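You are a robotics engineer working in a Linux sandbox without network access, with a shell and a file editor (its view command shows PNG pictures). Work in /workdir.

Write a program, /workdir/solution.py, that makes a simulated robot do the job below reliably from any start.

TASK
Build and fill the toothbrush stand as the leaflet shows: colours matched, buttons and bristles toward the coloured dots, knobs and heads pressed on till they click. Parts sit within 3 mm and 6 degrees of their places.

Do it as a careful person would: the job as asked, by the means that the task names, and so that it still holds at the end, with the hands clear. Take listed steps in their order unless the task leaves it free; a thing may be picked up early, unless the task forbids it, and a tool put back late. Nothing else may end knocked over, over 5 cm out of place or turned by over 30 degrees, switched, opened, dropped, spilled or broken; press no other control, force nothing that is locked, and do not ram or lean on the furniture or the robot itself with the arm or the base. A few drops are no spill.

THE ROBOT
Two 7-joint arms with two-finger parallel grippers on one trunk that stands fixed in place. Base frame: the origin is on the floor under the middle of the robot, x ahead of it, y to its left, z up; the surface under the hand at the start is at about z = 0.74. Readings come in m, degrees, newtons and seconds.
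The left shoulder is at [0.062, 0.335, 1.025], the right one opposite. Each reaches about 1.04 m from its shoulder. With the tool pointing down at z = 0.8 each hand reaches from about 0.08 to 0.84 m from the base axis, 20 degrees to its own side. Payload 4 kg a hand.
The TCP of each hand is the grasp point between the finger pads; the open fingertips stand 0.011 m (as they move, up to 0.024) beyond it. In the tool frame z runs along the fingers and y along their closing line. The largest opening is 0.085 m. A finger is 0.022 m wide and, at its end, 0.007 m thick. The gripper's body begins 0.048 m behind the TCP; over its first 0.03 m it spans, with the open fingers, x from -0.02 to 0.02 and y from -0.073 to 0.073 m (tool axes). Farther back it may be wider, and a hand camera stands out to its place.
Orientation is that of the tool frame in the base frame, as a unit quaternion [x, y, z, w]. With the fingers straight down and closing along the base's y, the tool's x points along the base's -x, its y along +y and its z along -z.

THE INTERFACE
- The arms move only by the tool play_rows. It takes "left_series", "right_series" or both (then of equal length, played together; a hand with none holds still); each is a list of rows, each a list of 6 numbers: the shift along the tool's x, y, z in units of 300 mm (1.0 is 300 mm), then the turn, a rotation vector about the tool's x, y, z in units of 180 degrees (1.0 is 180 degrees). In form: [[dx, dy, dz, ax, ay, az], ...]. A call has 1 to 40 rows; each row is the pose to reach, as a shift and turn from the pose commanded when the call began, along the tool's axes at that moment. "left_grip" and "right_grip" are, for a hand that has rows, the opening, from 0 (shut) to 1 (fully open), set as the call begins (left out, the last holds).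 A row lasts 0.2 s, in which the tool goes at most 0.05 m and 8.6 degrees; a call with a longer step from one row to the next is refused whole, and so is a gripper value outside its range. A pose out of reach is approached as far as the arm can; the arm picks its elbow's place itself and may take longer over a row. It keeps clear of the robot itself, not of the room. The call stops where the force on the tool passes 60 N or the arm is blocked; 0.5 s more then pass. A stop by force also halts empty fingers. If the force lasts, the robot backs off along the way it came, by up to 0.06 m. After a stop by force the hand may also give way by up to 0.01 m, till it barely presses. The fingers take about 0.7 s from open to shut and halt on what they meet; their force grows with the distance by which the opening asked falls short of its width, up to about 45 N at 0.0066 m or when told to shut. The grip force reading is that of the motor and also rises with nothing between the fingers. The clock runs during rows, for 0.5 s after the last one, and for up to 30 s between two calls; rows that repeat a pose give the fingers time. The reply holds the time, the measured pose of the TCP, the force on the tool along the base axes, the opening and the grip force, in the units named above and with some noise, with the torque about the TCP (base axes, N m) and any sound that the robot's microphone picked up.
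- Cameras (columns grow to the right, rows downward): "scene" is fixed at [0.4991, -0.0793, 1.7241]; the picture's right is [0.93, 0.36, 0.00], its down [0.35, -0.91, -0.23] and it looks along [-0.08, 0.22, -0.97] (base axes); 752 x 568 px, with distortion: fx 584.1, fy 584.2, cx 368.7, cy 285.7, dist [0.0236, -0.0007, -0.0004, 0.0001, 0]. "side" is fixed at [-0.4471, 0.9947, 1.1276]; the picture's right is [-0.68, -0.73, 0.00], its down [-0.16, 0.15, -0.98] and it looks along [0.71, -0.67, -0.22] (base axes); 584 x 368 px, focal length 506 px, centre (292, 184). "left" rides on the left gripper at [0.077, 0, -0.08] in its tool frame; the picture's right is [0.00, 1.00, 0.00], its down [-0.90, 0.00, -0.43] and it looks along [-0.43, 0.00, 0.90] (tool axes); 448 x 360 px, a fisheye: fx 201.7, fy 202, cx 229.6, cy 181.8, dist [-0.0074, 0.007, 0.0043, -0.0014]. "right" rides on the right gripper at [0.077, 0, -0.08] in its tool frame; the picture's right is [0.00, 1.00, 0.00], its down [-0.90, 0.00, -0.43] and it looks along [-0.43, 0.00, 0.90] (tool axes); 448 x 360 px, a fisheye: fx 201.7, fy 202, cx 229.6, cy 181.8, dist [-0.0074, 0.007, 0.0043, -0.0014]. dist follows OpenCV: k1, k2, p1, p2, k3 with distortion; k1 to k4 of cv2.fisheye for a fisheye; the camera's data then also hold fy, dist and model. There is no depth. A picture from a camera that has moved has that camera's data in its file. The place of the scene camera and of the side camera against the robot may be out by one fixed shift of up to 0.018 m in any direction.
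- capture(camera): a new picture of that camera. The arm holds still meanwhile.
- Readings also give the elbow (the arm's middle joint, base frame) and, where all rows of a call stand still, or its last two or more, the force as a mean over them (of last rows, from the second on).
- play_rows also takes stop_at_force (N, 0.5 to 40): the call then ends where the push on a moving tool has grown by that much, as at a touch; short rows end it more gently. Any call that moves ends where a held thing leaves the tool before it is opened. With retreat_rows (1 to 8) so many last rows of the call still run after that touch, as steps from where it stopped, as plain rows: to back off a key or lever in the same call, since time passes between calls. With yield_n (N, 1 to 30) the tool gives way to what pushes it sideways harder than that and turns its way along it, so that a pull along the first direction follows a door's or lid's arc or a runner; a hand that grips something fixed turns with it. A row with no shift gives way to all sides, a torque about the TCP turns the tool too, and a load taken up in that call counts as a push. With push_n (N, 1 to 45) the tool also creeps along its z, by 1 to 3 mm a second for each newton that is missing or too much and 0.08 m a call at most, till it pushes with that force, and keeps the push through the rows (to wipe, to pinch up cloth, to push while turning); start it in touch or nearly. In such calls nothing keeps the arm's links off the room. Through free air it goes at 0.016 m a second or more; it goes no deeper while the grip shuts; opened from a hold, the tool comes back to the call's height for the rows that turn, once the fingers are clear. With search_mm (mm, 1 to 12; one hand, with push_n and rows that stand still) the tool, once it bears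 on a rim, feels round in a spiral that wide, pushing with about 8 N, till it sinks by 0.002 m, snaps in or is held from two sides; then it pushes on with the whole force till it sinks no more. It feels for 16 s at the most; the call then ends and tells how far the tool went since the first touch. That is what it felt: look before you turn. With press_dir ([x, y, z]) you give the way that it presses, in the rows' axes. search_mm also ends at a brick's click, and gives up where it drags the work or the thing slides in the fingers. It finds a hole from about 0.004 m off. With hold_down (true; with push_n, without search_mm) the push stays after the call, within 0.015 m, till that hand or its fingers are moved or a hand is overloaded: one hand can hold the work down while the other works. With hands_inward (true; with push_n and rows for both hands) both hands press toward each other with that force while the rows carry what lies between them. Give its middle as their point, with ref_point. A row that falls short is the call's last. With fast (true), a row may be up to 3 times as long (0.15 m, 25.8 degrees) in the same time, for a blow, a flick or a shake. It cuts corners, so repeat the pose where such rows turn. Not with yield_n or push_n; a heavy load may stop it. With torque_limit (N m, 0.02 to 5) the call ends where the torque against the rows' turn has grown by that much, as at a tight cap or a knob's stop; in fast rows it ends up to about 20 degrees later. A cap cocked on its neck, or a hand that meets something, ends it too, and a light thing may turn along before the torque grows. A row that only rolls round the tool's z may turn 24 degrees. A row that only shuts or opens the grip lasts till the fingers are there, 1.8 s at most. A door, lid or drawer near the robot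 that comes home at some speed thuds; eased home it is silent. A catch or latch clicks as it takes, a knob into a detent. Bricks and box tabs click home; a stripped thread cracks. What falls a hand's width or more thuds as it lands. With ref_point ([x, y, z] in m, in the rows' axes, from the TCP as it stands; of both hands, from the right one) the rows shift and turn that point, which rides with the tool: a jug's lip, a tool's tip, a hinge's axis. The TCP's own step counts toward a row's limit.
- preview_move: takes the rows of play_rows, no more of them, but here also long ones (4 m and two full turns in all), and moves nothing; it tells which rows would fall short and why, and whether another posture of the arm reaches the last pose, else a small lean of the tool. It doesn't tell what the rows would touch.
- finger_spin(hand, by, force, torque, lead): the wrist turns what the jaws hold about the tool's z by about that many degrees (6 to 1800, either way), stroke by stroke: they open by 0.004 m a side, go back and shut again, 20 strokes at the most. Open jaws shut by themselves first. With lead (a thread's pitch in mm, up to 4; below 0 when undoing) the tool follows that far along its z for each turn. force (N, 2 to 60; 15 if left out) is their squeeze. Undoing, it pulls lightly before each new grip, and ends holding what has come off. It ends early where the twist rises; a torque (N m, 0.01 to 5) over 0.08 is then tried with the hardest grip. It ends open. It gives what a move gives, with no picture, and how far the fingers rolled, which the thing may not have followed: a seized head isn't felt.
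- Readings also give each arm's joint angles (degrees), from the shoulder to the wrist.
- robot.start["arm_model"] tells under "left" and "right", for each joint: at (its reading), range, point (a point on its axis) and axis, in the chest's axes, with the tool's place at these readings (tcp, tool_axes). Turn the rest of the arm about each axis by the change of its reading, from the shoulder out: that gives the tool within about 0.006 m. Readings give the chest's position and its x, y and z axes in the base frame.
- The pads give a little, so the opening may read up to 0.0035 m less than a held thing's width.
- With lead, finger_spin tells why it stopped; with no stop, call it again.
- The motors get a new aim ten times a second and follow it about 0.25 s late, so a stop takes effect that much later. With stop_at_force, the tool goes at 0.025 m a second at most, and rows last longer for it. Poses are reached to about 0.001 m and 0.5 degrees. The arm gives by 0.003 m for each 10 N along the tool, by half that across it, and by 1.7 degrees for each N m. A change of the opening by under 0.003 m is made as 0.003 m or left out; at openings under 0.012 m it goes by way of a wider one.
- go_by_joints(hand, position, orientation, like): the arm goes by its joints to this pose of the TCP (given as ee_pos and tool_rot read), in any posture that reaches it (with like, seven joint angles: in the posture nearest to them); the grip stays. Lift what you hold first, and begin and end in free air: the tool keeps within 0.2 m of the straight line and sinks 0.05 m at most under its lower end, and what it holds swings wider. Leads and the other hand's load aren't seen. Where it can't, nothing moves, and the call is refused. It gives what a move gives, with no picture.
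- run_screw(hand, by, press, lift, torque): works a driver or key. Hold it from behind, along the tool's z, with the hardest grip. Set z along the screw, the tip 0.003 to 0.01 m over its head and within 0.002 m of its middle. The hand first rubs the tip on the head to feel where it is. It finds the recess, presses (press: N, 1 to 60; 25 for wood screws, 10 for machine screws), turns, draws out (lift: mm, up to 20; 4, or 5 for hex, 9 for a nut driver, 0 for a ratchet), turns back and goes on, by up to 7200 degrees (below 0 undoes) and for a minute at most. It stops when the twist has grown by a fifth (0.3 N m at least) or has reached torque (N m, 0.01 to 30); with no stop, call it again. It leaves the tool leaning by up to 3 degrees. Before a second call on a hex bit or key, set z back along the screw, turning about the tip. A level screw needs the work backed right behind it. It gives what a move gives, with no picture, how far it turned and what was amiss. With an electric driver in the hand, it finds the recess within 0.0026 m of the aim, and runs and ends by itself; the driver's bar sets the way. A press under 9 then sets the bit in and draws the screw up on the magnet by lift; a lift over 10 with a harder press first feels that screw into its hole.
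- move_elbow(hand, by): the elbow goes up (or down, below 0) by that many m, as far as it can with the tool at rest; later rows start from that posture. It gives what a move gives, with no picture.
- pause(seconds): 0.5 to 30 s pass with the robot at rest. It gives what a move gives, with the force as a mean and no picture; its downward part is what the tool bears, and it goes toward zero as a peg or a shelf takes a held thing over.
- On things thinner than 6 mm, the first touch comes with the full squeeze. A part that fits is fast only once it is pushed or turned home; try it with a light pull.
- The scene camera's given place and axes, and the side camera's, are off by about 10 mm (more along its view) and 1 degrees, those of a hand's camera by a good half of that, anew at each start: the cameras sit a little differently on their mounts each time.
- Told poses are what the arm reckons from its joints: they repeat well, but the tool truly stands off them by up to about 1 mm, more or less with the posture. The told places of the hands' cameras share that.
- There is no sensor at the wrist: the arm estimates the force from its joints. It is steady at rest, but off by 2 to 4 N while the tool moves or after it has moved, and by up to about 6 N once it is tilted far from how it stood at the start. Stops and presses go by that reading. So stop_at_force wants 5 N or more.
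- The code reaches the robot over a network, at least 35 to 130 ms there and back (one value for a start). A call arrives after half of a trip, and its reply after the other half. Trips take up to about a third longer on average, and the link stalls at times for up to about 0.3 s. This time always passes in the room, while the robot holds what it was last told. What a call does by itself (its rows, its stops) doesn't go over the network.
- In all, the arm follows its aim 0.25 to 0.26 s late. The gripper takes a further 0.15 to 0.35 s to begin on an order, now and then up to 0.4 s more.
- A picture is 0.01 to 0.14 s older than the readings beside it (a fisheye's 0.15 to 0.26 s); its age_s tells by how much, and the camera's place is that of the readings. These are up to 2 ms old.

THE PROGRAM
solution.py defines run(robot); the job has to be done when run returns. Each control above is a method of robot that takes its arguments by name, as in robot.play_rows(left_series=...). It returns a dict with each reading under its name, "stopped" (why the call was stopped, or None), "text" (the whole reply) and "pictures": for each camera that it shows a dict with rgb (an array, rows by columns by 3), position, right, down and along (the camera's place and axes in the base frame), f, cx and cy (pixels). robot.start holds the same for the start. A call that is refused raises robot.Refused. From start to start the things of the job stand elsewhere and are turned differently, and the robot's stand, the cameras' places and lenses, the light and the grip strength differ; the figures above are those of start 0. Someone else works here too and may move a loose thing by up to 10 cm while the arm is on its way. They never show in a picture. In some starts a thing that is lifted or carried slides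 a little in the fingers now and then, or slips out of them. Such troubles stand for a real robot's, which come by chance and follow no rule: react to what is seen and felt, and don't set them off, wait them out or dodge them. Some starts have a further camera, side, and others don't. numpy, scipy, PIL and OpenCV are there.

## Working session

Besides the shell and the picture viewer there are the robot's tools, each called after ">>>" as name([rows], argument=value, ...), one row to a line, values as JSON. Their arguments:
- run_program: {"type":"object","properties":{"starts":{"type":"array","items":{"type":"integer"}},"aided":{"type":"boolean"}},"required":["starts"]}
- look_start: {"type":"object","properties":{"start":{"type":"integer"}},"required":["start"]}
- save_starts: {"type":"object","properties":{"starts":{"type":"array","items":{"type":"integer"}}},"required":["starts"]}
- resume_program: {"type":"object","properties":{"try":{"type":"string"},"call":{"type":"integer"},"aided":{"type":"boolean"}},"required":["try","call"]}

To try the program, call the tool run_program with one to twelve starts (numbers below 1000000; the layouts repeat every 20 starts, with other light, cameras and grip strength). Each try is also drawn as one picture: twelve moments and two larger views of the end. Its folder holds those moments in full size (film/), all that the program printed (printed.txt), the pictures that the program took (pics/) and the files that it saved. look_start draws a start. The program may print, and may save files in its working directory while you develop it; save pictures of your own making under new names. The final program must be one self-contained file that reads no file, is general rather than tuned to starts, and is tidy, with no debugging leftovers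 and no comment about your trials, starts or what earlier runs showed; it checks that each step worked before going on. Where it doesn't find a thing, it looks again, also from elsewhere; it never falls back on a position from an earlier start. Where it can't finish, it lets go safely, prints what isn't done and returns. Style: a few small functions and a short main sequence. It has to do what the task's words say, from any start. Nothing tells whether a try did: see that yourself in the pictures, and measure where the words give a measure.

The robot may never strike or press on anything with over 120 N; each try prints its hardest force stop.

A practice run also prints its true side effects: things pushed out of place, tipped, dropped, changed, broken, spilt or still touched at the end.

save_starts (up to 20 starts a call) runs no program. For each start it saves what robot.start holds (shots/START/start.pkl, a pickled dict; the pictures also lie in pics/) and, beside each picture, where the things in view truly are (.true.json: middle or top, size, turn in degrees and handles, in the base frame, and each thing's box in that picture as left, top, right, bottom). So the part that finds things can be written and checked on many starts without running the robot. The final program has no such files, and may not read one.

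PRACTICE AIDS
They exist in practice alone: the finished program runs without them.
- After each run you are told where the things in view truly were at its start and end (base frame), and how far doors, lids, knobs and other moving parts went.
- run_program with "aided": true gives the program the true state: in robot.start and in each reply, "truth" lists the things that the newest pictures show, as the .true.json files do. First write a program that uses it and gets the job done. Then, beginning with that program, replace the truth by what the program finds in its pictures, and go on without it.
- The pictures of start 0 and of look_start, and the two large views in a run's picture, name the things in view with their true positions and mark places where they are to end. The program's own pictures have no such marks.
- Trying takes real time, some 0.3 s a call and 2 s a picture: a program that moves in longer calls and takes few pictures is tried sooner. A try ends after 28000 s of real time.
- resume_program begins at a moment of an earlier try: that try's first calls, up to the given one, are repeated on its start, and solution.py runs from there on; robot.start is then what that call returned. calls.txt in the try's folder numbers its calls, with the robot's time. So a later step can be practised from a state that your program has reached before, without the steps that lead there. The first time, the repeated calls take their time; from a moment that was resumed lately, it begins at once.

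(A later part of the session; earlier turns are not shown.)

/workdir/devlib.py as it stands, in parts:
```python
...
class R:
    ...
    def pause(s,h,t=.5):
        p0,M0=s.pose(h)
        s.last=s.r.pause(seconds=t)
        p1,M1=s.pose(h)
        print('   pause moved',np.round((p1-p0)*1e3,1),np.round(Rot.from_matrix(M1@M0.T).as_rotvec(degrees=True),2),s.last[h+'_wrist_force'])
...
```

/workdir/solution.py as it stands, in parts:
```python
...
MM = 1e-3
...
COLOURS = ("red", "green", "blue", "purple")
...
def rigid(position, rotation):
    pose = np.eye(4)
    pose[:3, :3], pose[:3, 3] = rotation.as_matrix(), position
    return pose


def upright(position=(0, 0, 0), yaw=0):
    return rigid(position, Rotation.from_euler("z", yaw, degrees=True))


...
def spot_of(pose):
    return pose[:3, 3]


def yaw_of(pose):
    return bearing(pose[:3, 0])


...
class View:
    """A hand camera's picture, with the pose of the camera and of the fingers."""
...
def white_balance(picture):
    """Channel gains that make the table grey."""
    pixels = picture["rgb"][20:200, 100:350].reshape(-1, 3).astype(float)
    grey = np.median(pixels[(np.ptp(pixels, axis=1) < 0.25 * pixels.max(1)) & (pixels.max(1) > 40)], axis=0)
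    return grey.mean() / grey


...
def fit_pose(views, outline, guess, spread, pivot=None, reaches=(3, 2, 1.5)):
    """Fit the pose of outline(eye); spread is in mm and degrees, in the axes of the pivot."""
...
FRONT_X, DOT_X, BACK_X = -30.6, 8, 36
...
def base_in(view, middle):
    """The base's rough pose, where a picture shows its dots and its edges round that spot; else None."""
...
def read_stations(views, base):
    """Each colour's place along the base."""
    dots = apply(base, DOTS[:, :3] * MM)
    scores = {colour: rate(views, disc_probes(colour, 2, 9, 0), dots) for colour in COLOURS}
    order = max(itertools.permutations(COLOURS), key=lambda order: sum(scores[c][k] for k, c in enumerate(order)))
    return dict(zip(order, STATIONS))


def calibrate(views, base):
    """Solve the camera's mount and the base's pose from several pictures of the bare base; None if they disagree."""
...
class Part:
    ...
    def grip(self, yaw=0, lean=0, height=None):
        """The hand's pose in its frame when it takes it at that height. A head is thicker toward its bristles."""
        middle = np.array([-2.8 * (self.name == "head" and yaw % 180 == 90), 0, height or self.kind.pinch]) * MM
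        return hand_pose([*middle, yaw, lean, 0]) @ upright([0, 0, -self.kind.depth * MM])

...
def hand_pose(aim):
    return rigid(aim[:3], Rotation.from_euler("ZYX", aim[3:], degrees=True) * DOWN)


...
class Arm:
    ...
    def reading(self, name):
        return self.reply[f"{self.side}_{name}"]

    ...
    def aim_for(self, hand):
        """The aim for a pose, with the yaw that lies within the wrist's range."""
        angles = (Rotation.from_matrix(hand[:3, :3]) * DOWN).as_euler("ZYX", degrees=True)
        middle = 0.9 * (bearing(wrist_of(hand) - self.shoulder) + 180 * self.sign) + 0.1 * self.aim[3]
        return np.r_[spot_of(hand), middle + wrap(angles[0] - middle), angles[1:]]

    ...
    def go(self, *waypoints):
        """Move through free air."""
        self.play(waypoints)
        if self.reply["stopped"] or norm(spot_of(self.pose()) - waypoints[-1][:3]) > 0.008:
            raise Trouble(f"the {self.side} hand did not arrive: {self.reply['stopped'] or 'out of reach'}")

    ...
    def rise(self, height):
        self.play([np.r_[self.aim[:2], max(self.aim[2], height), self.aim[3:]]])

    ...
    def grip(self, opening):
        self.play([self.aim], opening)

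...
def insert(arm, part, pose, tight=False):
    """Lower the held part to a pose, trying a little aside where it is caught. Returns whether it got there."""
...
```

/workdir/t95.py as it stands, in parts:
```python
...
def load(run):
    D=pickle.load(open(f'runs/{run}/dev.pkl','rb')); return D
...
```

View /workdir/runs/054_start184/film.png

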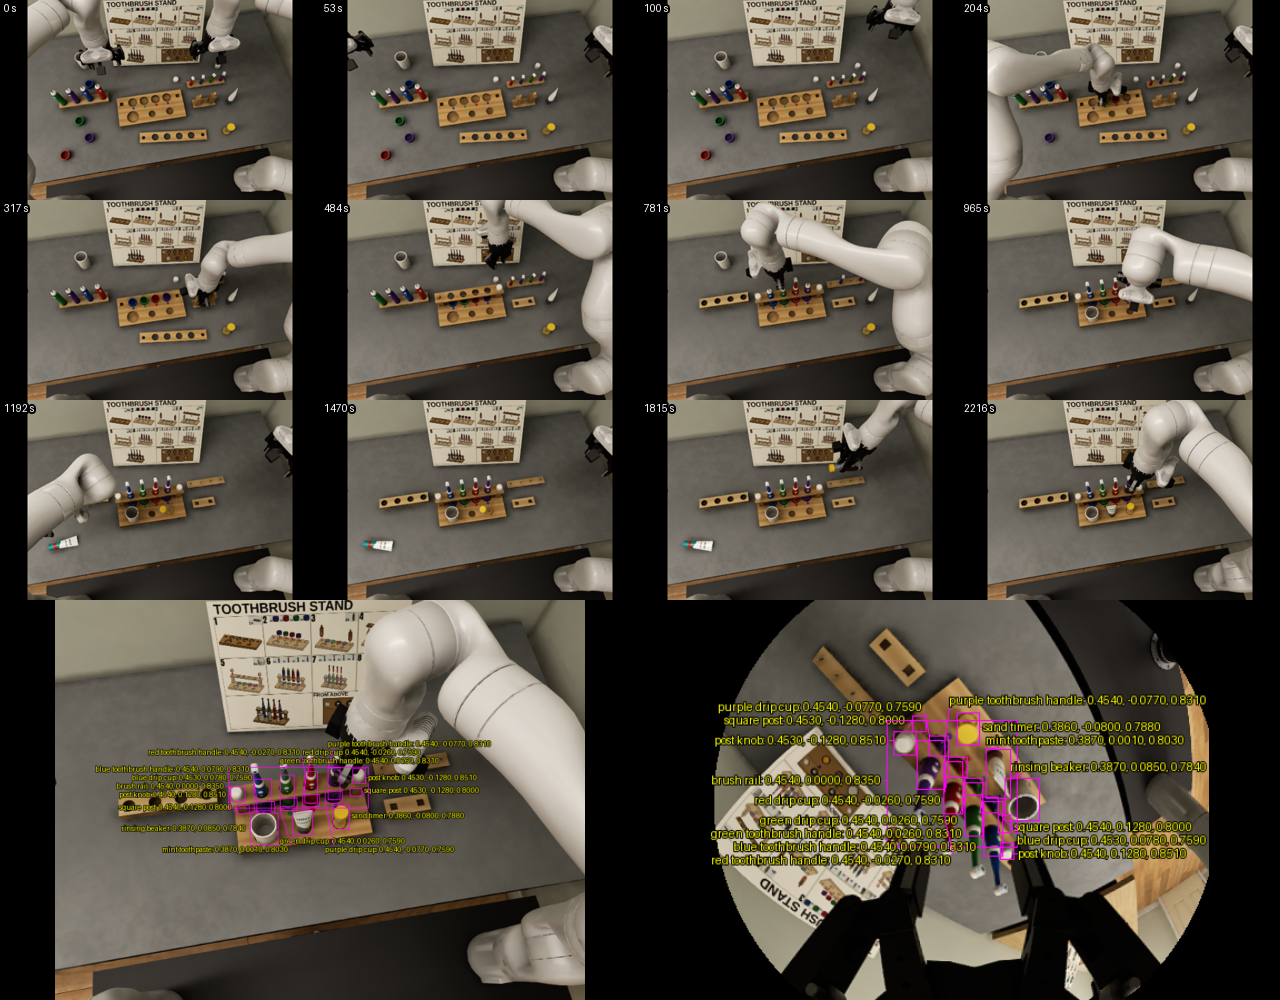

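```bash
cd /workdir && ls runs/054_start184/pics/*.png | wc -l; awk '$2>1380 && $4=="capture"' runs/054_start184/calls.txt | head -90 | tr '\n' ';'; echo; ls runs/054_start184/pics/*.png | sed 's/.*\///' | sort -n | tail -100 | tr '\n' ' '
```

```text
217
829 1403.4 s capture;835 1409.8 s capture;842 1423.7 s capture;847 1429.1 s capture;850 1434.4 s capture;853 1439.8 s capture;858 1446.3 s capture;861 1451.9 s capture;864 1457.4 s capture;870 1475.6 s capture;883 1509.6 s capture;896 1542.9 s capture;901 1549.1 s capture;905 1555.8 s capture;909 1562.5 s capture;914 1569.8 s capture;918 1576.0 s capture;922 1582.2 s capture;928 1595.1 s capture;934 1606.4 s capture;938 1613.1 s capture;941 1619.2 s capture;949 1642.7 s capture;953 1648.9 s capture;957 1655.1 s capture;961 1661.3 s capture;966 1667.4 s capture;970 1674.1 s capture;974 1680.7 s capture;979 1688.0 s capture;983 1694.2 s capture;987 1700.4 s capture;997 1725.4 s capture;1007 1740.5 s capture;1011 1747.1 s capture;1015 1753.7 s capture;1020 1760.3 s capture;1024 1766.5 s capture;1028 1772.7 s capture;1032 1797.5 s capture;1043 1819.2 s capture;1051 1833.4 s capture;1054 1839.0 s capture;1057 1844.6 s capture;1062 1850.6 s capture;1065 1856.2 s capture;1068 1861.7 s capture;1072 1875.7 s capture;1085 1904.0 s capture;1093 1916.5 s capture;1097 1923.1 s capture;1101 1929.7 s capture;1106 1935.9 s capture;1110 1942.1 s capture;1114 1948.3 s capture;1120 1959.8 s capture;1125 1966.6 s capture;1129 1973.3 s capture;1133 1980.0 s capture;1138 1987.0 s capture;1142 1993.2 s capture;1146 1999.4 s capture;1150 2007.7 s capture;1161 2031.8 s capture;1173 2052.3 s capture;1177 2058.9 s capture;1181 2065.5 s capture;1190 2089.9 s capture;1194 2096.1 s capture;1198 2102.3 s capture;1202 2107.6 s capture;1208 2115.9 s capture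;1213 2125.1 s capture;1219 2133.3 s capture;1226 2145.2 s capture;1233 2158.4 s capture;1237 2164.9 s capture;1243 2173.2 s capture;1249 2186.6 s capture;1255 2196.3 s capture;1260 2205.6 s capture;1266 2214.5 s capture;
756_left.png 761_left.png 768_left.png 781_left.png 785_left.png 789_left.png 794_left.png 798_left.png 802_left.png 811_left.png 832_left.png 837_left.png 841_left.png 845_left.png 850_left.png 855_left.png 859_left.png 865_left.png 889_right.png 895_right.png 902_left.png 907_left.png 910_left.png 913_left.png 918_left.png 921_left.png 924_left.png 931_right.png 944_right.png 957_right.png 963_right.png 967_right.png 971_right.png 976_right.png 980_right.png 984_right.png 990_right.png 996_right.png 1000_right.png 1003_right.png 1012_right.png 1016_right.png 1020_right.png 1024_right.png 1029_right.png 1033_right.png 1037_right.png 1042_right.png 1046_right.png 1050_right.png 1061_right.png 1071_right.png 1075_right.png 1079_right.png 1084_right.png 1088_right.png 1092_right.png 1096_right.png 1108_right.png 1116_right.png 1119_right.png 1122_right.png 1127_right.png 1130_right.png 1133_right.png 1137_right.png 1150_right.png 1159_right.png 1163_right.png 1167_right.png 1172_right.png 1176_right.png 1180_right.png 1186_left.png 1191_left.png 1195_left.png 1199_left.png 1204_left.png 1208_left.png 1212_left.png 1216_left.png 1228_left.png 1240_left.png 1244_left.png 1248_left.png 1257_left.png 1261_left.png 1265_left.png 1269_left.png 1275_left.png 1281_left.png 1287_left.png 1294_right.png 1301_right.png 1305_right.png 1311_right.png 1317_right.png 1323_right.png 1328_right.png 1334_right.png 
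```

```bash
cd /workdir && cat > pm.py <<'E'
import sys,glob,cv2,numpy as np
ims=[]
for n in sys.argv[2:]:
    im=cv2.imread(glob.glob(f'runs/{sys.argv[1]}/pics/{n}_*.png')[0]); cv2.putText(im,n,(5,20),0,.7,(0,255,255),2); ims.append(im)
while len(ims)%4: ims.append(0*ims[0])
cv2.imwrite('v/a.png',np.vstack([np.hstack(ims[k:k+4]) for k in range(0,len(ims),4)]))
E
python pm.py 054_start184 889 895 931 944 957 963 990 996 1012 1061 1096 1108
```

```text
(no output)
```

View /workdir/v/a.png

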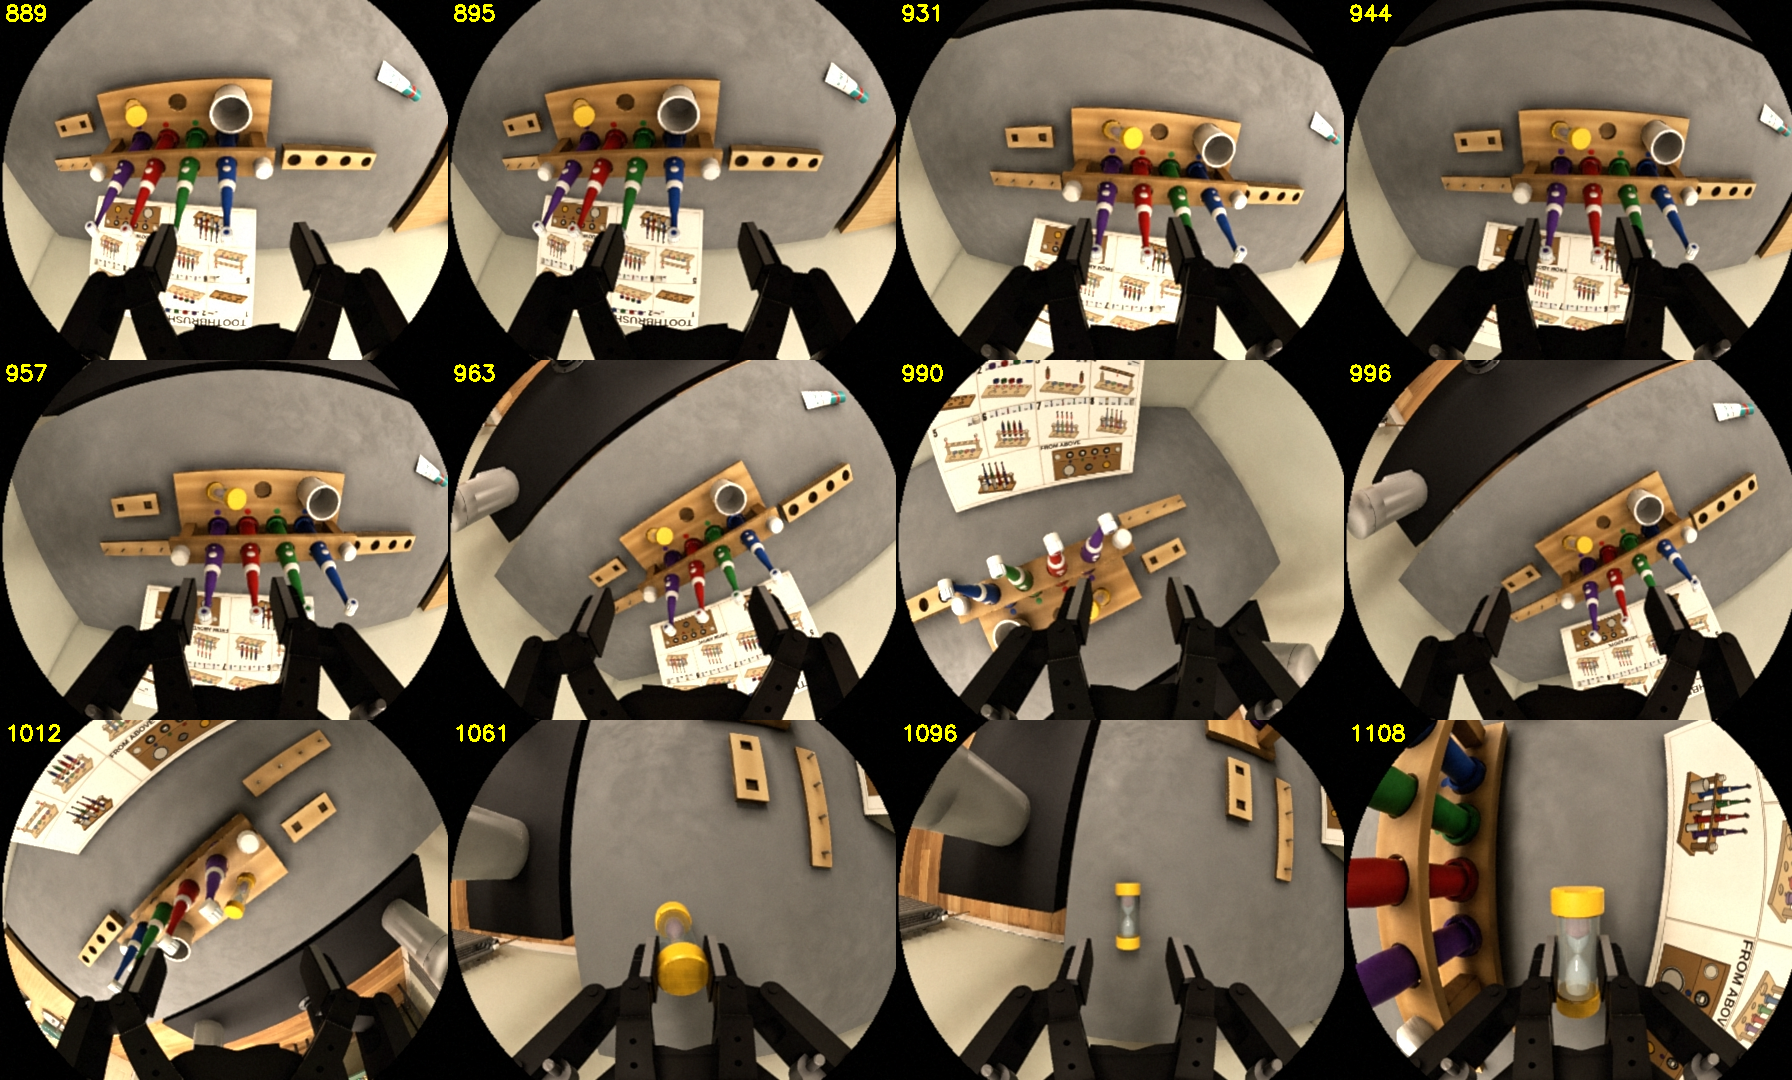

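```bash
cd /workdir && ls runs/054_start184/pics/*.png | sed 's/.*\///' | sort -n | awk -F_ '$1>610 && $1<760' | tr '\n' ' '; python pm.py 054_start184 $(ls runs/054_start184/pics/*.png | sed 's/.*\///' | sort -n | awk -F_ '$1>645 && $1<760{print $1}' | head -12)
```

```text
615_left.png 622_left.png 627_left.png 633_left.png 640_right.png 646_right.png 653_right.png 659_right.png 666_right.png 672_right.png 681_right.png 686_right.png 690_right.png 695_right.png 699_right.png 703_right.png 714_left.png 728_left.png 738_left.png 743_left.png 747_left.png 752_left.png 756_left.png 
```

View /workdir/v/a.png

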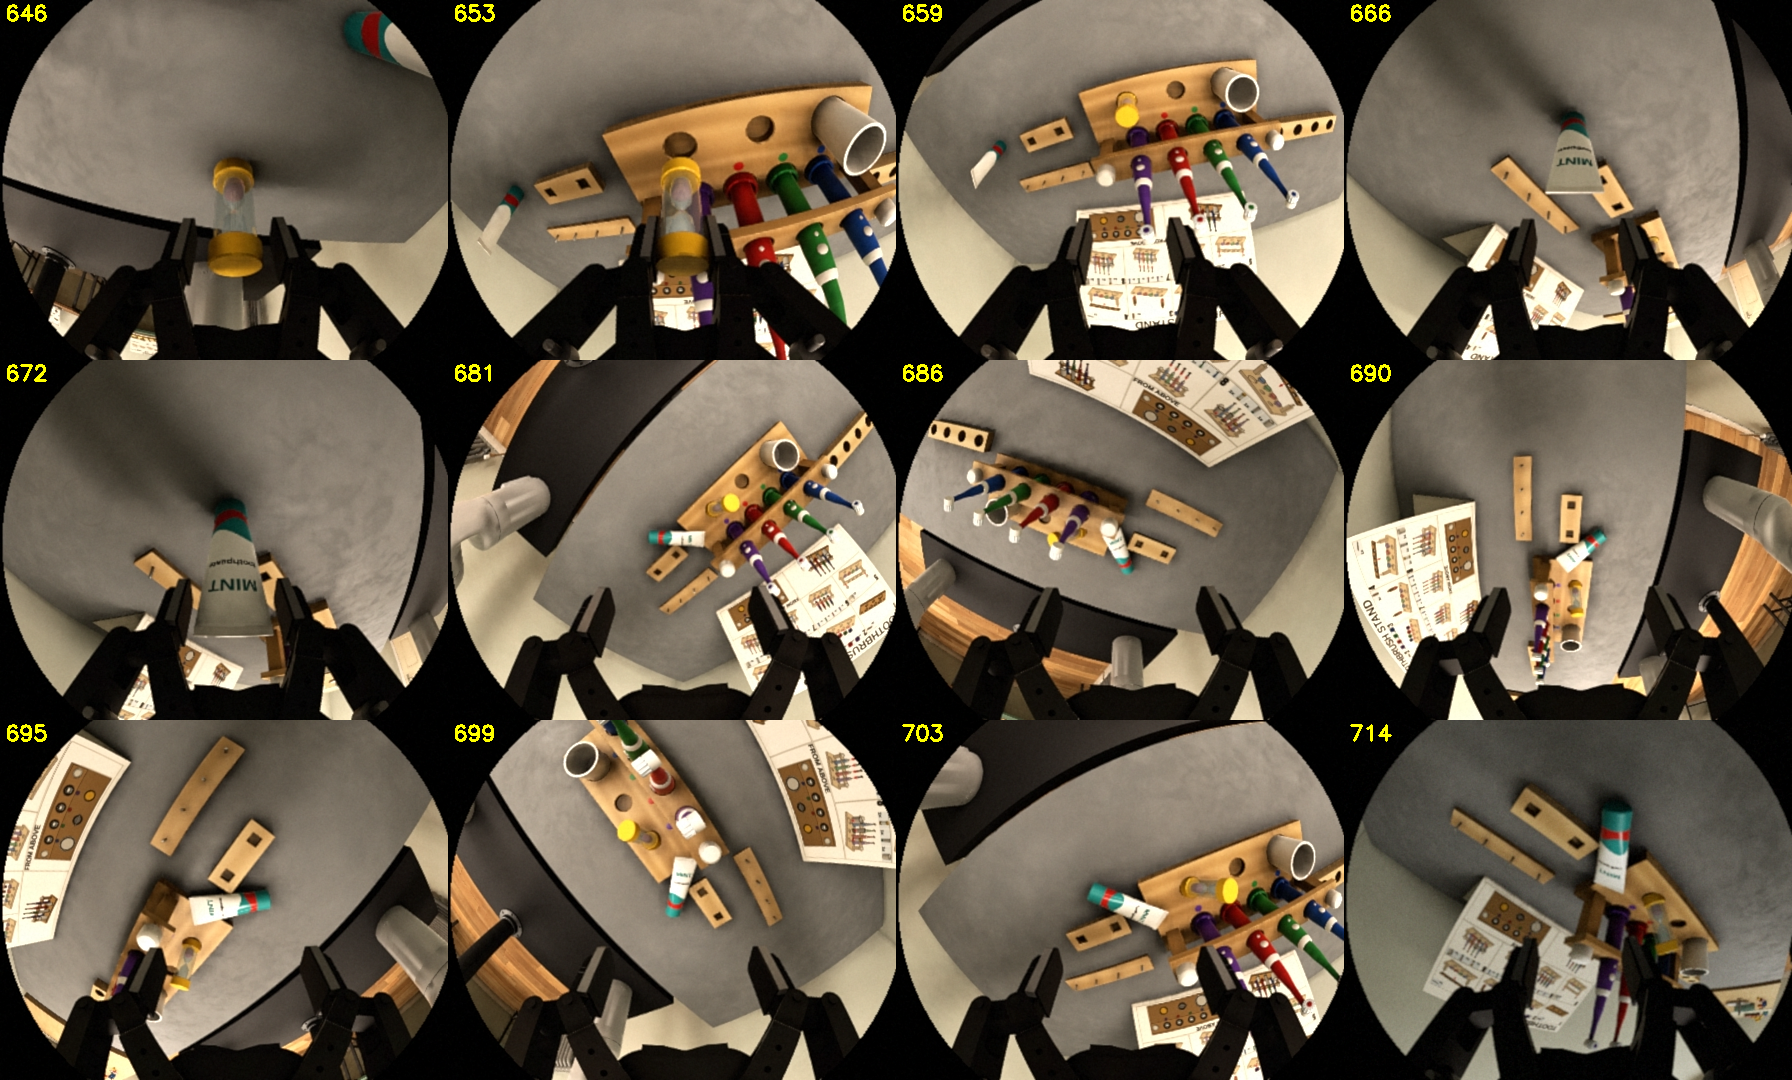

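```bash
cd /workdir && cat runs/054_start183/pics/$(ls runs/054_start183/pics | grep json | sort -n | tail -1); echo; cat > t101.py <<'E'
import os; os.environ['OMP_NUM_THREADS']=os.environ['OPENBLAS_NUM_THREADS']='1'
import glob,json,sys,cv2,numpy as np
import solution as M
from solution import *
CAM=np.eye(4); CAM[:3,:3]=np.array([[0,1,0],[-.9026,0,-.4305],[-.4305,0,.9026]]).T; CAM[:3,3]=[.077,0,-.08]
def view(f,mount,gains):
    p=json.load(open(f[:-3]+'json')); p['rgb']=cv2.imread(f)[...,::-1].copy()
    p.setdefault('f',p.get('fx'))
    told=rigid(p['position'],Rotation.from_matrix(np.array([p[k] for k in('right','down','along')]).T))
    return View(p,mount,white_balance(p) if gains is None else gains,told@inv(CAM),.06),p
def job(r):
    V={}
    for side in('left','right'):
        fs=sorted(glob.glob(f'{r}/pics/*_{side}.png'),key=lambda f:int(os.path.basename(f).split('_')[0]))
        fs=[f for f in fs if int(os.path.basename(f).split('_')[0])>0]
        g=white_balance(view(fs[0],np.zeros(6),None)[1])
        first=[view(f,np.zeros(6),g)[0] for f in fs[:9]]
        if side=='left': base=base_in(first[0],[.45,.05]); close=first[1:8]
        else: close=first[:7]
        mount,base=calibrate(close,base); st=read_stations(close,base)
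        V[side]=[(int(os.path.basename(f).split('_')[0]),f,mount,g) for f in fs]
    last=sorted(V['left']+V['right'],key=lambda t:t[0])[-12:]
    views=[view(f,m,g)[0] for _,f,m,g in last]
    out=[]
    for c in COLOURS:
        p=Part('head',c); goal=base@upright(np.array([BACK_X,st[c],p.kind.seat])*MM)
        sup=[fit_pose([v],p.outline,goal,(1.5,1.5,.5,1,1,4))[1] for v in views]
        best=[views[k] for k in np.argsort(sup)[-4:]]
        pose,s=fit_pose(best,p.outline,goal,(2,2,2,1,1,8)); o=inv(goal)@pose
        out.append('%s xyz %s yaw %+.1f sup %.2f'%(c[0],(spot_of(o)*1e3).round(1),yaw_of(o),s))
    return r[-3:]+' | '+' | '.join(out)
from multiprocessing import Pool
for l in Pool(2).imap(job,sorted(glob.glob('runs/054_*'))): print(l,flush=True)
E
timeout 500 python t101.py
```

```text
{"position": [0.2922, 0.0476, 1.0677], "right": [-0.0206, 0.9998, -0.0013], "down": [0.744, 0.0162, 0.6681], "along": [0.6679, 0.0128, -0.7441], "f": 201.7, "cx": 229.6, "cy": 181.8, "fy": 202.0, "dist": [-0.0074, 0.007, 0.0043, -0.0014], "model": "fisheye", "age_s": 0.241}
183 | r xyz [-0.4 -0.3 -1.4] yaw -1.4 sup 0.87 | g xyz [-1.4 -0.7 -1.2] yaw +1.0 sup 0.84 | b xyz [-0.6 -0.3  0.5] yaw +4.2 sup 0.79 | p xyz [-0.9  0.5 -0.3] yaw -1.7 sup 0.92
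184 | r xyz [-0.9 -1.4  0.1] yaw +4.4 sup 0.79 | g xyz [ 0.5 -1.7 -0.8] yaw +5.3 sup 0.81 | b xyz [-0.3 -0.2 -0.6] yaw +3.5 sup 0.88 | p xyz [-0.6  0.2 -1.2] yaw +0.3 sup 0.95
185 | r xyz [ 0.4  0.5 -1.8] yaw +0.1 sup 0.81 | g xyz [ 0.2 -1.  -1.7] yaw -2.1 sup 0.88 | b xyz [ 0.1  0.3 -0.6] yaw +1.2 sup 0.90 | p xyz [ 0.1 -0.  -1.6] yaw +1.5 sup 0.92
186 | r xyz [-1.1 -1.  -1.2] yaw -0.2 sup 0.95 | g xyz [-1.6 -1.2 -0.8] yaw +1.3 sup 0.82 | b xyz [-1.3 -1.4  0.2] yaw +3.5 sup 0.80 | p xyz [-0.9 -1.2 -0.6] yaw -2.1 sup 0.83
187 | r xyz [-0.9 -0.7 -1.5] yaw +1.3 sup 0.70 | g xyz [-0.9 -1.2 -1.6] yaw +6.6 sup 0.79 | b xyz [-0.8 -2.  -0.5] yaw +9.9 sup 0.90 | p xyz [-0.6  0.3 -1.6] yaw +0.3 sup 0.80
188 | r xyz [-2.3 -1.  -0. ] yaw +0.5 sup 0.89 | g xyz [-1.3 -1.7 -0.3] yaw +2.4 sup 0.92 | b xyz [-2.  -2.   0.1] yaw +1.1 sup 0.85 | p xyz [-1.3  0.7  0.3] yaw -2.8 sup 0.87
189 | r xyz [-0.  -2.1 -1.4] yaw +7.7 sup 0.72 | g xyz [-0.1 -1.7  0.6] yaw +3.5 sup 0.68 | b xyz [ 1.1 -0.4 -1.8] yaw -6.8 sup 0.73 | p xyz [ 1.3 -2.1 -0.4] yaw -2.0 sup 0.77
190 | r xyz [-1.3 -0.4 -1. ] yaw -0.8 sup 0.89 | g xyz [-0.6 -1.4 -1.5] yaw +1.3 sup 0.85 | b xyz [ 0.4 -0.  -0.6] yaw -1.6 sup 0.77 | p xyz [-1.7 -0.1 -1. ] yaw +1.3 sup 0.91
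191 | r xyz [-1.6  0.5 -0.8] yaw -1.1 sup 0.87 | g xyz [-1.5 -2.  -0.7] yaw +1.0 sup 0.78 | b xyz [-1.2 -2.  -0.3] yaw +4.3 sup 0.87 | p xyz [-2.2  1.3 -0.1] yaw -1.4 sup 0.78
192 | r xyz [ 0.6 -0.2 -2. ] yaw +0.8 sup 0.89 | g xyz [ 0.1 -1.6 -1.7] yaw -1.2 sup 0.89 | b xyz [-1.  -0.8 -0.6] yaw -0.1 sup 0.93 | p xyz [ 0.9 -1.7 -1.7] yaw +1.3 sup 0.92
```

```bash
cd /workdir && f=$(ls shots/*/pics/*scene*.true.json | head -1); echo $f; python - "$f" <<'E'
import json,sys
d=json.load(open(sys.argv[1])); d=d if isinstance(d,list) else d.get('things',d)
print(len(d)); 
for t in d: print(json.dumps(t)[:230])
E
tail -3 runs/054_start187/calls.txt runs/054_start189/calls.txt; ls runs | tail -40 | tr '\n' ' '; grep -l "truth" *.py | tr '\n' ' '
```

```text
shots/0/pics/000_scene.true.json
16
{"name": "square post", "centre": [0.405, -0.059, 0.796], "size": [0.022, 0.022, 0.104], "yaw": -90.0, "tilt": 0, "foot_top_z": [0.744, 0.848], "box": [317, 381, 338, 401]}
{"name": "square post", "centre": [0.405, -0.121, 0.796], "size": [0.022, 0.022, 0.104], "yaw": -90.0, "tilt": 0, "foot_top_z": [0.744, 0.848], "box": [302, 420, 324, 438]}
{"name": "brush rail", "centre": [0.301, 0.118, 0.745], "size": [0.29, 0.044, 0.01], "yaw": -85.0, "tilt": 0, "foot_top_z": [0.74, 0.75], "box": [305, 195, 347, 272]}
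{"name": "blue drip cup", "centre": [0.549, 0.169, 0.751], "size": [0.038, 0.038, 0.022], "yaw": 57.0, "tilt": 0, "foot_top_z": [0.74, 0.762], "box": [445, 284, 469, 308]}
{"name": "blue toothbrush handle", "centre": [0.5, 0.413, 0.824], "size": [0.026, 0.026, 0.159], "yaw": -78.0, "tilt": 0, "foot_top_z": [0.744, 0.903], "box": [468, 120, 495, 161]}
{"name": "green drip cup", "centre": [0.572, 0.322, 0.751], "size": [0.038, 0.038, 0.022], "yaw": -92.0, "tilt": 0, "foot_top_z": [0.74, 0.762], "box": [485, 210, 509, 234]}
{"name": "green toothbrush handle", "centre": [0.5, 0.529, 0.824], "size": [0.026, 0.026, 0.159], "yaw": -115.0, "tilt": 0, "foot_top_z": [0.744, 0.903], "box": [490, 58, 517, 100]}
{"name": "red drip cup", "centre": [0.274, 0.52, 0.751], "size": [0.038, 0.038, 0.022], "yaw": -83.0, "tilt": 0, "foot_top_z": [0.74, 0.762], "box": [369, 63, 389, 88]}
{"name": "red toothbrush handle", "centre": [0.5, 0.355, 0.824], "size": [0.026, 0.026, 0.159], "yaw": -60.0, "tilt": 0, "foot_top_z": [0.744, 0.903], "box": [457, 152, 483, 196]}
{"name": "purple drip cup", "centre": [0.354, 0.447, 0.751], "size": [0.038, 0.038, 0.022], "yaw": 120.0, "tilt": 0, "foot_top_z": [0.74, 0.762], "box": [395, 110, 416, 135]}
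{"name": "purple toothbrush handle", "centre": [0.5, 0.471, 0.824], "size": [0.026, 0.026, 0.159], "yaw": -98.0, "tilt": 0, "foot_top_z": [0.744, 0.903], "box": [479, 89, 506, 131]}
{"name": "rinsing beaker", "centre": [0.289, 0.356, 0.776], "size": [0.055, 0.055, 0.072], "yaw": 15.0, "tilt": 0, "foot_top_z": [0.74, 0.812], "box": [338, 123, 370, 169]}
{"name": "mint toothpaste", "centre": [0.564, 0.04, 0.795], "size": [0.04, 0.028, 0.11], "yaw": -20.0, "tilt": 0, "foot_top_z": [0.74, 0.85], "box": [432, 354, 460, 379]}
{"name": "sand timer", "centre": [0.289, -0.158, 0.78], "size": [0.03, 0.03, 0.08], "yaw": 139.0, "tilt": 0, "foot_top_z": [0.74, 0.82], "box": [222, 415, 252, 435]}
{"name": "post knob", "centre": [0.567, -0.126, 0.75], "size": [0.026, 0.026, 0.021], "yaw": -75.0, "tilt": 0, "foot_top_z": [0.74, 0.761], "box": [400, 460, 417, 478]}
{"name": "post knob", "centre": [0.293, -0.093, 0.75], "size": [0.026, 0.026, 0.021], "yaw": 110.0, "tilt": 0, "foot_top_z": [0.74, 0.761], "box": [251, 380, 268, 396]}
047_start149 047_start150 047_start151 048_start152 048_start153 048_start154 048_start155 048_start156 048_start157 048_start158 048_start159 048_start160 048_start161 049_start160 050_start160 051_start160 052_start159 052_start160 052_start178 052_start180 052_start20 052_start47 052_start80 052_start94 053_start143 053_start159 053_start181 053_start182 053_start92 053_start94 054_start183 054_start184 054_start185 054_start186 054_start187 054_start188 054_start189 054_start190 054_start191 054_start192 dev.py ev.py kin.py off.py t29.py t45.py t46.py t50.py t6.py t70.py tail: option used in invalid context -- 3
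```

```bash
cd /workdir && grep -il "head" shots/*/pics/*.true.json | wc -l; grep -ih "head" shots/*/pics/*.true.json | head -c 600; echo; grep -n "truth" dev.py | head; for s in 184 187 189; do tail -n 2 runs/054_start$s/calls.txt; done; grep -h "inspect.*head" runs/053_*/log.txt | cut -c1-150
```

```text
0

5:LOG=[];VIEWS=[];EV=[];STATE={'clock':0,'n':0,'truth':None}
19:            if n=='capture': STATE['pic']=dict(r['pictures'][k['camera']]); STATE['truth']=r.get('truth')
43:def onlook(v,arm): v.id=len(VIEWS); VIEWS.append((arm.side,STATE['pic'],arm.gains,v.hand,arm.reading('width'),STATE['truth'])); log('  view',v.id,arm.side)
240:                        NOTES.append('WRONG'); mid=M.apply(place,np.array([0,0,.01])); T=[np.array(t['centre']) for t in STATE['truth'] if name in t['name']]
1266 2214.5 s capture
1267 2215.6 s play_rows
657 1091.5 s capture
658 1092.8 s play_rows
653 1028.8 s capture
654 1029.8 s play_rows
 436  684   fit inspect red head.outline [78] sup 0.84 d [ 0.4 -0.1  0. ] [ 0.1 -0.4 -1.7] -> [453.7  23.8 892.3] -2.0
 463  719   fit inspect green head.outline [82] sup 0.77 d [ 0.2  0.2 -0. ] [-0.2  0.   1.9] -> [453.5  76.1 892.4] 1.5
 489  757   fit inspect blue head.outline [86] sup 0.93 d [-0.5  0.4  0. ] [0.  0.3 0.5] -> [454.8 128.5 892.5] 0.2
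 525  802   fit inspect purple head.outline [90] sup 0.93 d [-0.5 -0.2  0. ] [-0.1  0.2 -0.8] -> [454.5 -28.  892.5] -1.1
1217 2007   fit inspect red head.outline [200] sup 0.90 d [-0.5 -0.4  0. ] [-0.   0.1 -4.4] -> [453.9 123.6 893. ] -4.3
1255 2062   fit inspect green head.outline [204] sup 0.97 d [-0.1  0.1  0. ] [ 0.1 -0.1 -1.8] -> [452.8 175.7 893. ] -1.7
1289 2105   fit inspect blue head.outline [208] sup 0.82 d [-0.  -0.4  0. ] [-0.2  0.1 -1. ] -> [453.9 228.3 893. ] -0.9
1327 2159   fit inspect purple head.outline [212] sup 0.89 d [-0.4  0.2 -0. ] [-0.   0.1  1.8] -> [453.7  72.8 892.9] 1.9
 460  721   fit inspect red head.outline [78] sup 0.91 d [ 0.4  0.2 -0. ] [-0.1 -0.5 -1.2] -> [503.8 -76.8 893.1] -1.2
 488  765   fit inspect green head.outline [82] sup 0.89 d [-0.5 -0.3  0. ] [-0.1 -0.1 -2.3] -> [504.5 -25.3 893. ] -2.6
 513  798   fit inspect blue head.outline [86] sup 0.80 d [ 0.4 -0.2  0. ] [ 0.   0.1 -2. ] -> [504.   27.4 893. ] -2.0
 538  830   fit inspect purple head.outline [90] sup 0.88 d [-0.  -0.4  0. ] [ 0.  -0.1 -0.3] -> [ 503.2 -127.8  893.1] -0.3
 461  714   fit inspect red head.outline [78] sup 0.81 d [ 0.3 -0.6  0. ] [ 0.1 -0.4 -5.7] -> [453.8  23.2 892.4] -6.2
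 494  758   fit inspect green head.outline [82] sup 0.83 d [ 0.3 -0.6  0. ] [-0.4 -0.4 -5. ] -> [453.7  75.9 892.5] -5.1
 529  806   fit inspect blue head.outline [86] sup 0.98 d [-0.5 -0.1  0. ] [-0.   0.2  0.3] -> [454.7 129.  892.5] 0.4
 563  848   fit inspect purple head.outline [90] sup 0.90 d [-0.4  0.7  0. ] [0.6 0.1 0.6] -> [454.7 -27.5 892.5] 0.7
 449  704   fit inspect red head.outline [78] sup 0.84 d [-0.4 -0.7 -0. ] [-0.1 -0.2 -6.6] -> [503.4 -26.5 892.3] -6.4
 487  753   fit inspect green head.outline [82] sup 0.63 d [0.4 0.5 0. ] [-0.4 -0.4  2.3] -> [503.9  26.4 892.3] 2.5
 513  788   fit inspect blue head.outline [86] sup 0.97 d [-0.4 -0.7  0. ] [-0.3  0.3 -1.8] -> [504.6  79.2 892.2] -1.6
 548  832   fit inspect purple head.outline [90] sup 0.79 d [-0.3  0.6 -0. ] [ 0.5 -0.   2.6] -> [504.6 -77.3 892.3] 2.7
 482  755   fit inspect red head.outline [82] sup 0.73 d [ 0.3  0.5 -0. ] [ 0.2 -0.3  1.7] -> [503.5 -25.1 893. ] 1.6
 517  798   fit inspect green head.outline [86] sup 0.86 d [0.4 0.6 0. ] [ 0.3 -0.6 -0. ] -> [503.9  26.  893.1] -0.0
 554  846   fit inspect blue head.outline [90] sup 0.84 d [-0.3  0.5  0. ] [0.2 0.2 1.3] -> [504.7  79.2 893.2] 1.3
 592  896   fit inspect purple head.outline [94] sup 0.89 d [ 0.3 -0.4  0. ] [ 0.2 -0.6 -0.1] -> [503.4 -78.  893.2] -0.2
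```

```bash
cd /workdir && cat > probe.py <<'E'
import sys; sys.path.insert(0,'/workdir')
from main_054 import *
def run(robot):
    arms=[Arm(robot,s) for s in('left','right')]
    arm=min(arms,key=lambda a:abs(a.reading('ee_pos')[1]))
    T=robot.capture(camera='scene')['truth']+robot.capture(camera=arm.side)['truth']
    H={t['name']:t for t in T if 'handle' in t['name']}
    arm.rise(1.1); arm.grip(.085)
    for n,t in sorted(H.items(),key=lambda k:k[1]['centre'][1]*-arm.sign):
        x,y,_=t['centre']
        up=arm.aim_for(hand_pose([x-.077,y,1.1,180,0,0]))
        arm.go(up); arm.go(np.r_[up[:2],.945,up[3:]]); robot.pause(seconds=.5)
        r=robot.capture(camera=arm.side)
        print(n,t['centre'],t['yaw'],len(r['truth']),[(q['name'],q['centre'],q['yaw']) for q in r['truth'] if 'head' in q['name']])
        arm.go(up)
E
cp probe.py solution.py
```

```text
(no output)
```

>>> resume_program(try="054_start187", call=658, aided=true)

```text
start 187: the program ran to its end; ended at 1122 s after 25 calls; force stops 0; side effects: none; picture: runs/055_start187/film.png
truly, at the start (base frame, m): square post middle [0.505, -0.109, 0.796], turned -90.0 degrees; square post middle [0.505, -0.171, 0.796], turned -90.0 degrees; brush rail middle [0.352, 0.088, 0.745], turned -85.0 degrees; blue drip cup middle [0.772, 0.398, 0.751], turned 141.0 degrees; blue toothbrush handle middle [0.6, 0.363, 0.824], turned -78.0 degrees; green drip cup middle [0.513, 0.517, 0.751], turned 34.0 degrees; green toothbrush handle middle [0.6, 0.479, 0.824], turned -115.0 degrees; red drip cup middle [0.533, 0.421, 0.751], turned -6.0 degrees; red toothbrush handle middle [0.6, 0.305, 0.824], turned -60.0 degrees; purple drip cup middle [0.458, 0.339, 0.751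], turned 91.0 degrees; purple toothbrush handle middle [0.6, 0.421, 0.824], turned -98.0 degrees; rinsing beaker middle [0.407, 0.466, 0.776], turned -144.0 degrees; mint toothpaste middle [0.423, -0.238, 0.795], turned 39.0 degrees; sand timer middle [0.427, -0.162, 0.78], turned 62.0 degrees; post knob middle [0.34, -0.134, 0.75], turned 23.0 degrees; post knob middle [0.425, -0.097, 0.75], turned 89.0 degrees
truly, at the end (base frame, m): square post middle [0.554, 0.228, 0.8], turned -180.0 degrees; square post middle [0.554, -0.028, 0.8], turned 90.0 degrees; brush rail middle [0.555, 0.1, 0.835], turned -90.0 degrees; blue drip cup middle [0.554, 0.179, 0.759], turned 66.0 degrees; blue toothbrush handle middle [0.555, 0.178, 0.831], turned -91.0 degrees; green drip cup middle [0.554, 0.126, 0.759], turned 3.0 degrees; green toothbrush handle middle [0.554, 0.126, 0.831], turned -88.0 degrees; red drip cup middle [0.554, 0.074, 0.759], turned 9.0 degrees; red toothbrush handle middle [0.555, 0.074, 0.831], turned -90.0 degrees; purple drip cup middle [0.554, 0.023, 0.759], turned 90.0 degrees; purple toothbrush handle middle [0.555, 0.023, 0.831], turned -90.0 degrees; rinsing beaker middle [0.487, 0.185, 0.784], turned -55.0 degrees; mint toothpaste middle [0.486, 0.101, 0.803], turned -89.0 degrees; sand timer middle [0.488, 0.02, 0.788], turned 136.0 degrees; post knob middle [0.554, -0.028, 0.851], turned 23.0 degrees; post knob middle [0.554, 0.228, 0.851], turned 89.0 degrees
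blue toothbrush handle [0.555, 0.178, 0.831] -91.0 16 []
green toothbrush handle [0.554, 0.126, 0.831] -88.0 16 []
red toothbrush handle [0.555, 0.074, 0.831] -90.0 16 []
purple toothbrush handle [0.555, 0.023, 0.831] -90.0 16 []
```

```bash
cd /workdir && cp main_054.py solution.py && md5sum solution.py && ls runs/055_start187/pics/*.png && python pm.py 055_start187 $(ls runs/055_start187/pics/*.png | sed 's/.*\///' | sort -n | awk -F_ '{print $1}' | tail -4) && python -c "
import cv2; im=cv2.imread('v/a.png'); import numpy as np
cv2.imwrite('v/a.png',np.hstack([cv2.resize(im[10:200,448*k+135:448*k+325],None,fx=2.4,fy=2.4,interpolation=cv2.INTER_CUBIC) for k in range(4)]))"
```

```text
bea3fd0413c3fff0b8b0ad114f4bd862  solution.py
runs/055_start187/pics/715_scene.png
runs/055_start187/pics/716_left.png
runs/055_start187/pics/723_left.png
runs/055_start187/pics/728_left.png
runs/055_start187/pics/733_left.png
runs/055_start187/pics/738_left.png
```

View /workdir/v/a.png

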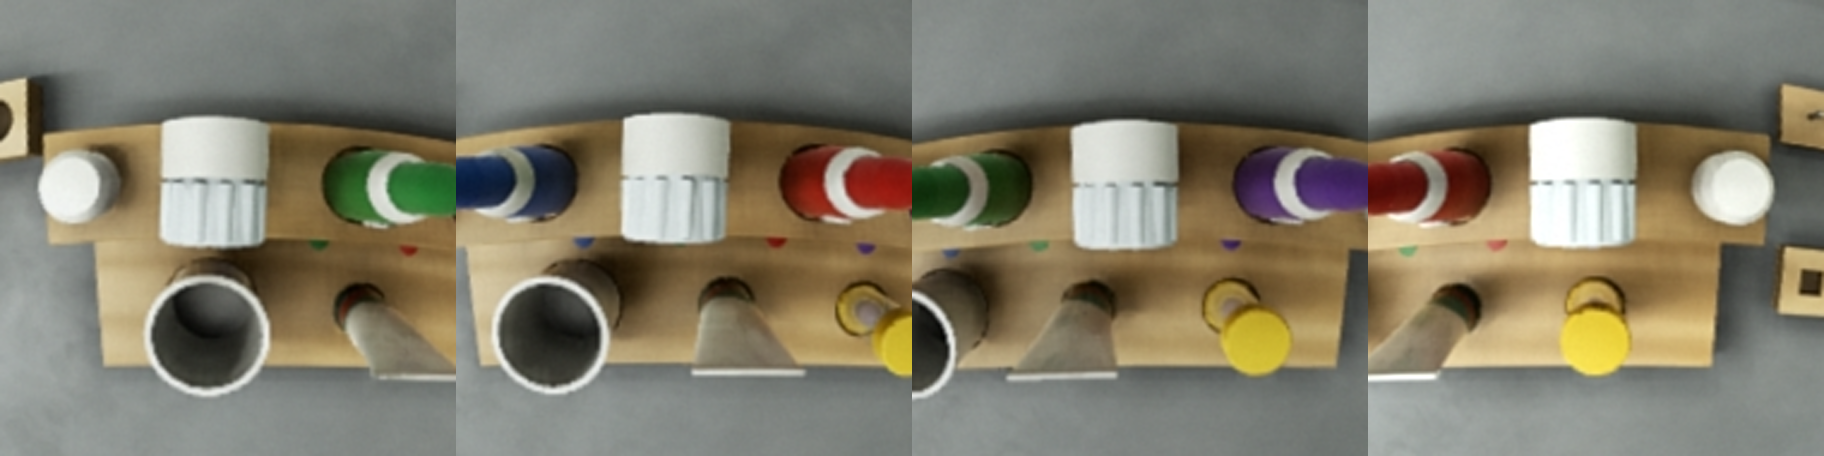

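```bash
cd /workdir && cp probe.py solution.py
```

```text
(no output)
```

>>> resume_program(try="054_start189", call=654, aided=true)

```text
start 189: the program ran to its end; ended at 1056 s after 25 calls; force stops 0; side effects: none; picture: runs/056_start189/film.png
truly, at the start (base frame, m): square post middle [0.455, -0.209, 0.796], turned -90.0 degrees; square post middle [0.455, -0.271, 0.796], turned -90.0 degrees; brush rail middle [0.334, 0.055, 0.745], turned -95.0 degrees; blue drip cup middle [0.362, 0.317, 0.751], turned 98.0 degrees; blue toothbrush handle middle [0.55, 0.263, 0.824], turned -78.0 degrees; green drip cup middle [0.418, 0.232, 0.751], turned 14.0 degrees; green toothbrush handle middle [0.55, 0.379, 0.824], turned -115.0 degrees; red drip cup middle [0.471, 0.355, 0.751], turned 50.0 degrees; red toothbrush handle middle [0.55, 0.205, 0.824], turned -60.0 degrees; purple drip cup middle [0.707, 0.283, 0.751], turned 115.0 degrees; purple toothbrush handle middle [0.55, 0.321, 0.824], turned -98.0 degrees; rinsing beaker middle [0.603, 0.45, 0.776], turned 37.0 degrees; mint toothpaste middle [0.709, -0.302, 0.795], turned -109.0 degrees; sand timer middle [0.597, -0.096, 0.78], turned -60.0 degrees; post knob middle [0.398, -0.323, 0.75], turned -139.0 degrees; post knob middle [0.496, -0.18, 0.75], turned 26.0 degrees
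truly, at the end (base frame, m): square post middle [0.503, 0.128, 0.8], turned 180.0 degrees; square post middle [0.504, -0.128, 0.8], turned -180.0 degrees; brush rail middle [0.504, 0.0, 0.835], turned -90.0 degrees; blue drip cup middle [0.504, 0.078, 0.759], turned 143.0 degrees; blue toothbrush handle middle [0.505, 0.078, 0.831], turned -90.0 degrees; green drip cup middle [0.503, 0.025, 0.759], turned 15.0 degrees; green toothbrush handle middle [0.503, 0.025, 0.831], turned -89.0 degrees; red drip cup middle [0.503, -0.027, 0.759], turned 54.0 degrees; red toothbrush handle middle [0.503, -0.027, 0.831], turned -90.0 degrees; purple drip cup middle [0.504, -0.079, 0.759], turned 116.0 degrees; purple toothbrush handle middle [0.504, -0.079, 0.831], turned -92.0 degrees; rinsing beaker middle [0.437, 0.085, 0.784], turned 52.0 degrees; mint toothpaste middle [0.436, -0.001, 0.803], turned -90.0 degrees; sand timer middle [0.436, -0.079, 0.788], turned -90.0 degrees; post knob middle [0.504, -0.128, 0.851], turned -138.0 degrees; post knob middle [0.503, 0.128, 0.851], turned 42.0 degrees
purple toothbrush handle [0.504, -0.079, 0.831] -92.0 16 []
red toothbrush handle [0.503, -0.027, 0.831] -90.0 16 []
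green toothbrush handle [0.503, 0.025, 0.831] -89.0 16 []
blue toothbrush handle [0.505, 0.078, 0.831] -90.0 16 []
```

```bash
cd /workdir && cp main_054.py solution.py && md5sum solution.py runs/054_start183/solution.py runs/054_start192/solution.py && R=$(ls runs | grep _start189 | tail -1) && echo $R && python pm.py $R $(ls runs/$R/pics/*.png | sed 's/.*\///' | sort -n | awk -F_ '{print $1}' | tail -4) && python -c "
import cv2; im=cv2.imread('v/a.png'); import numpy as np
cv2.imwrite('v/a.png',np.hstack([cv2.resize(im[10:200,448*k+135:448*k+325],None,fx=2.4,fy=2.4,interpolation=cv2.INTER_CUBIC) for k in range(4)]))"
```

```text
bea3fd0413c3fff0b8b0ad114f4bd862  solution.py
bea3fd0413c3fff0b8b0ad114f4bd862  runs/054_start183/solution.py
bea3fd0413c3fff0b8b0ad114f4bd862  runs/054_start192/solution.py
056_start189
```

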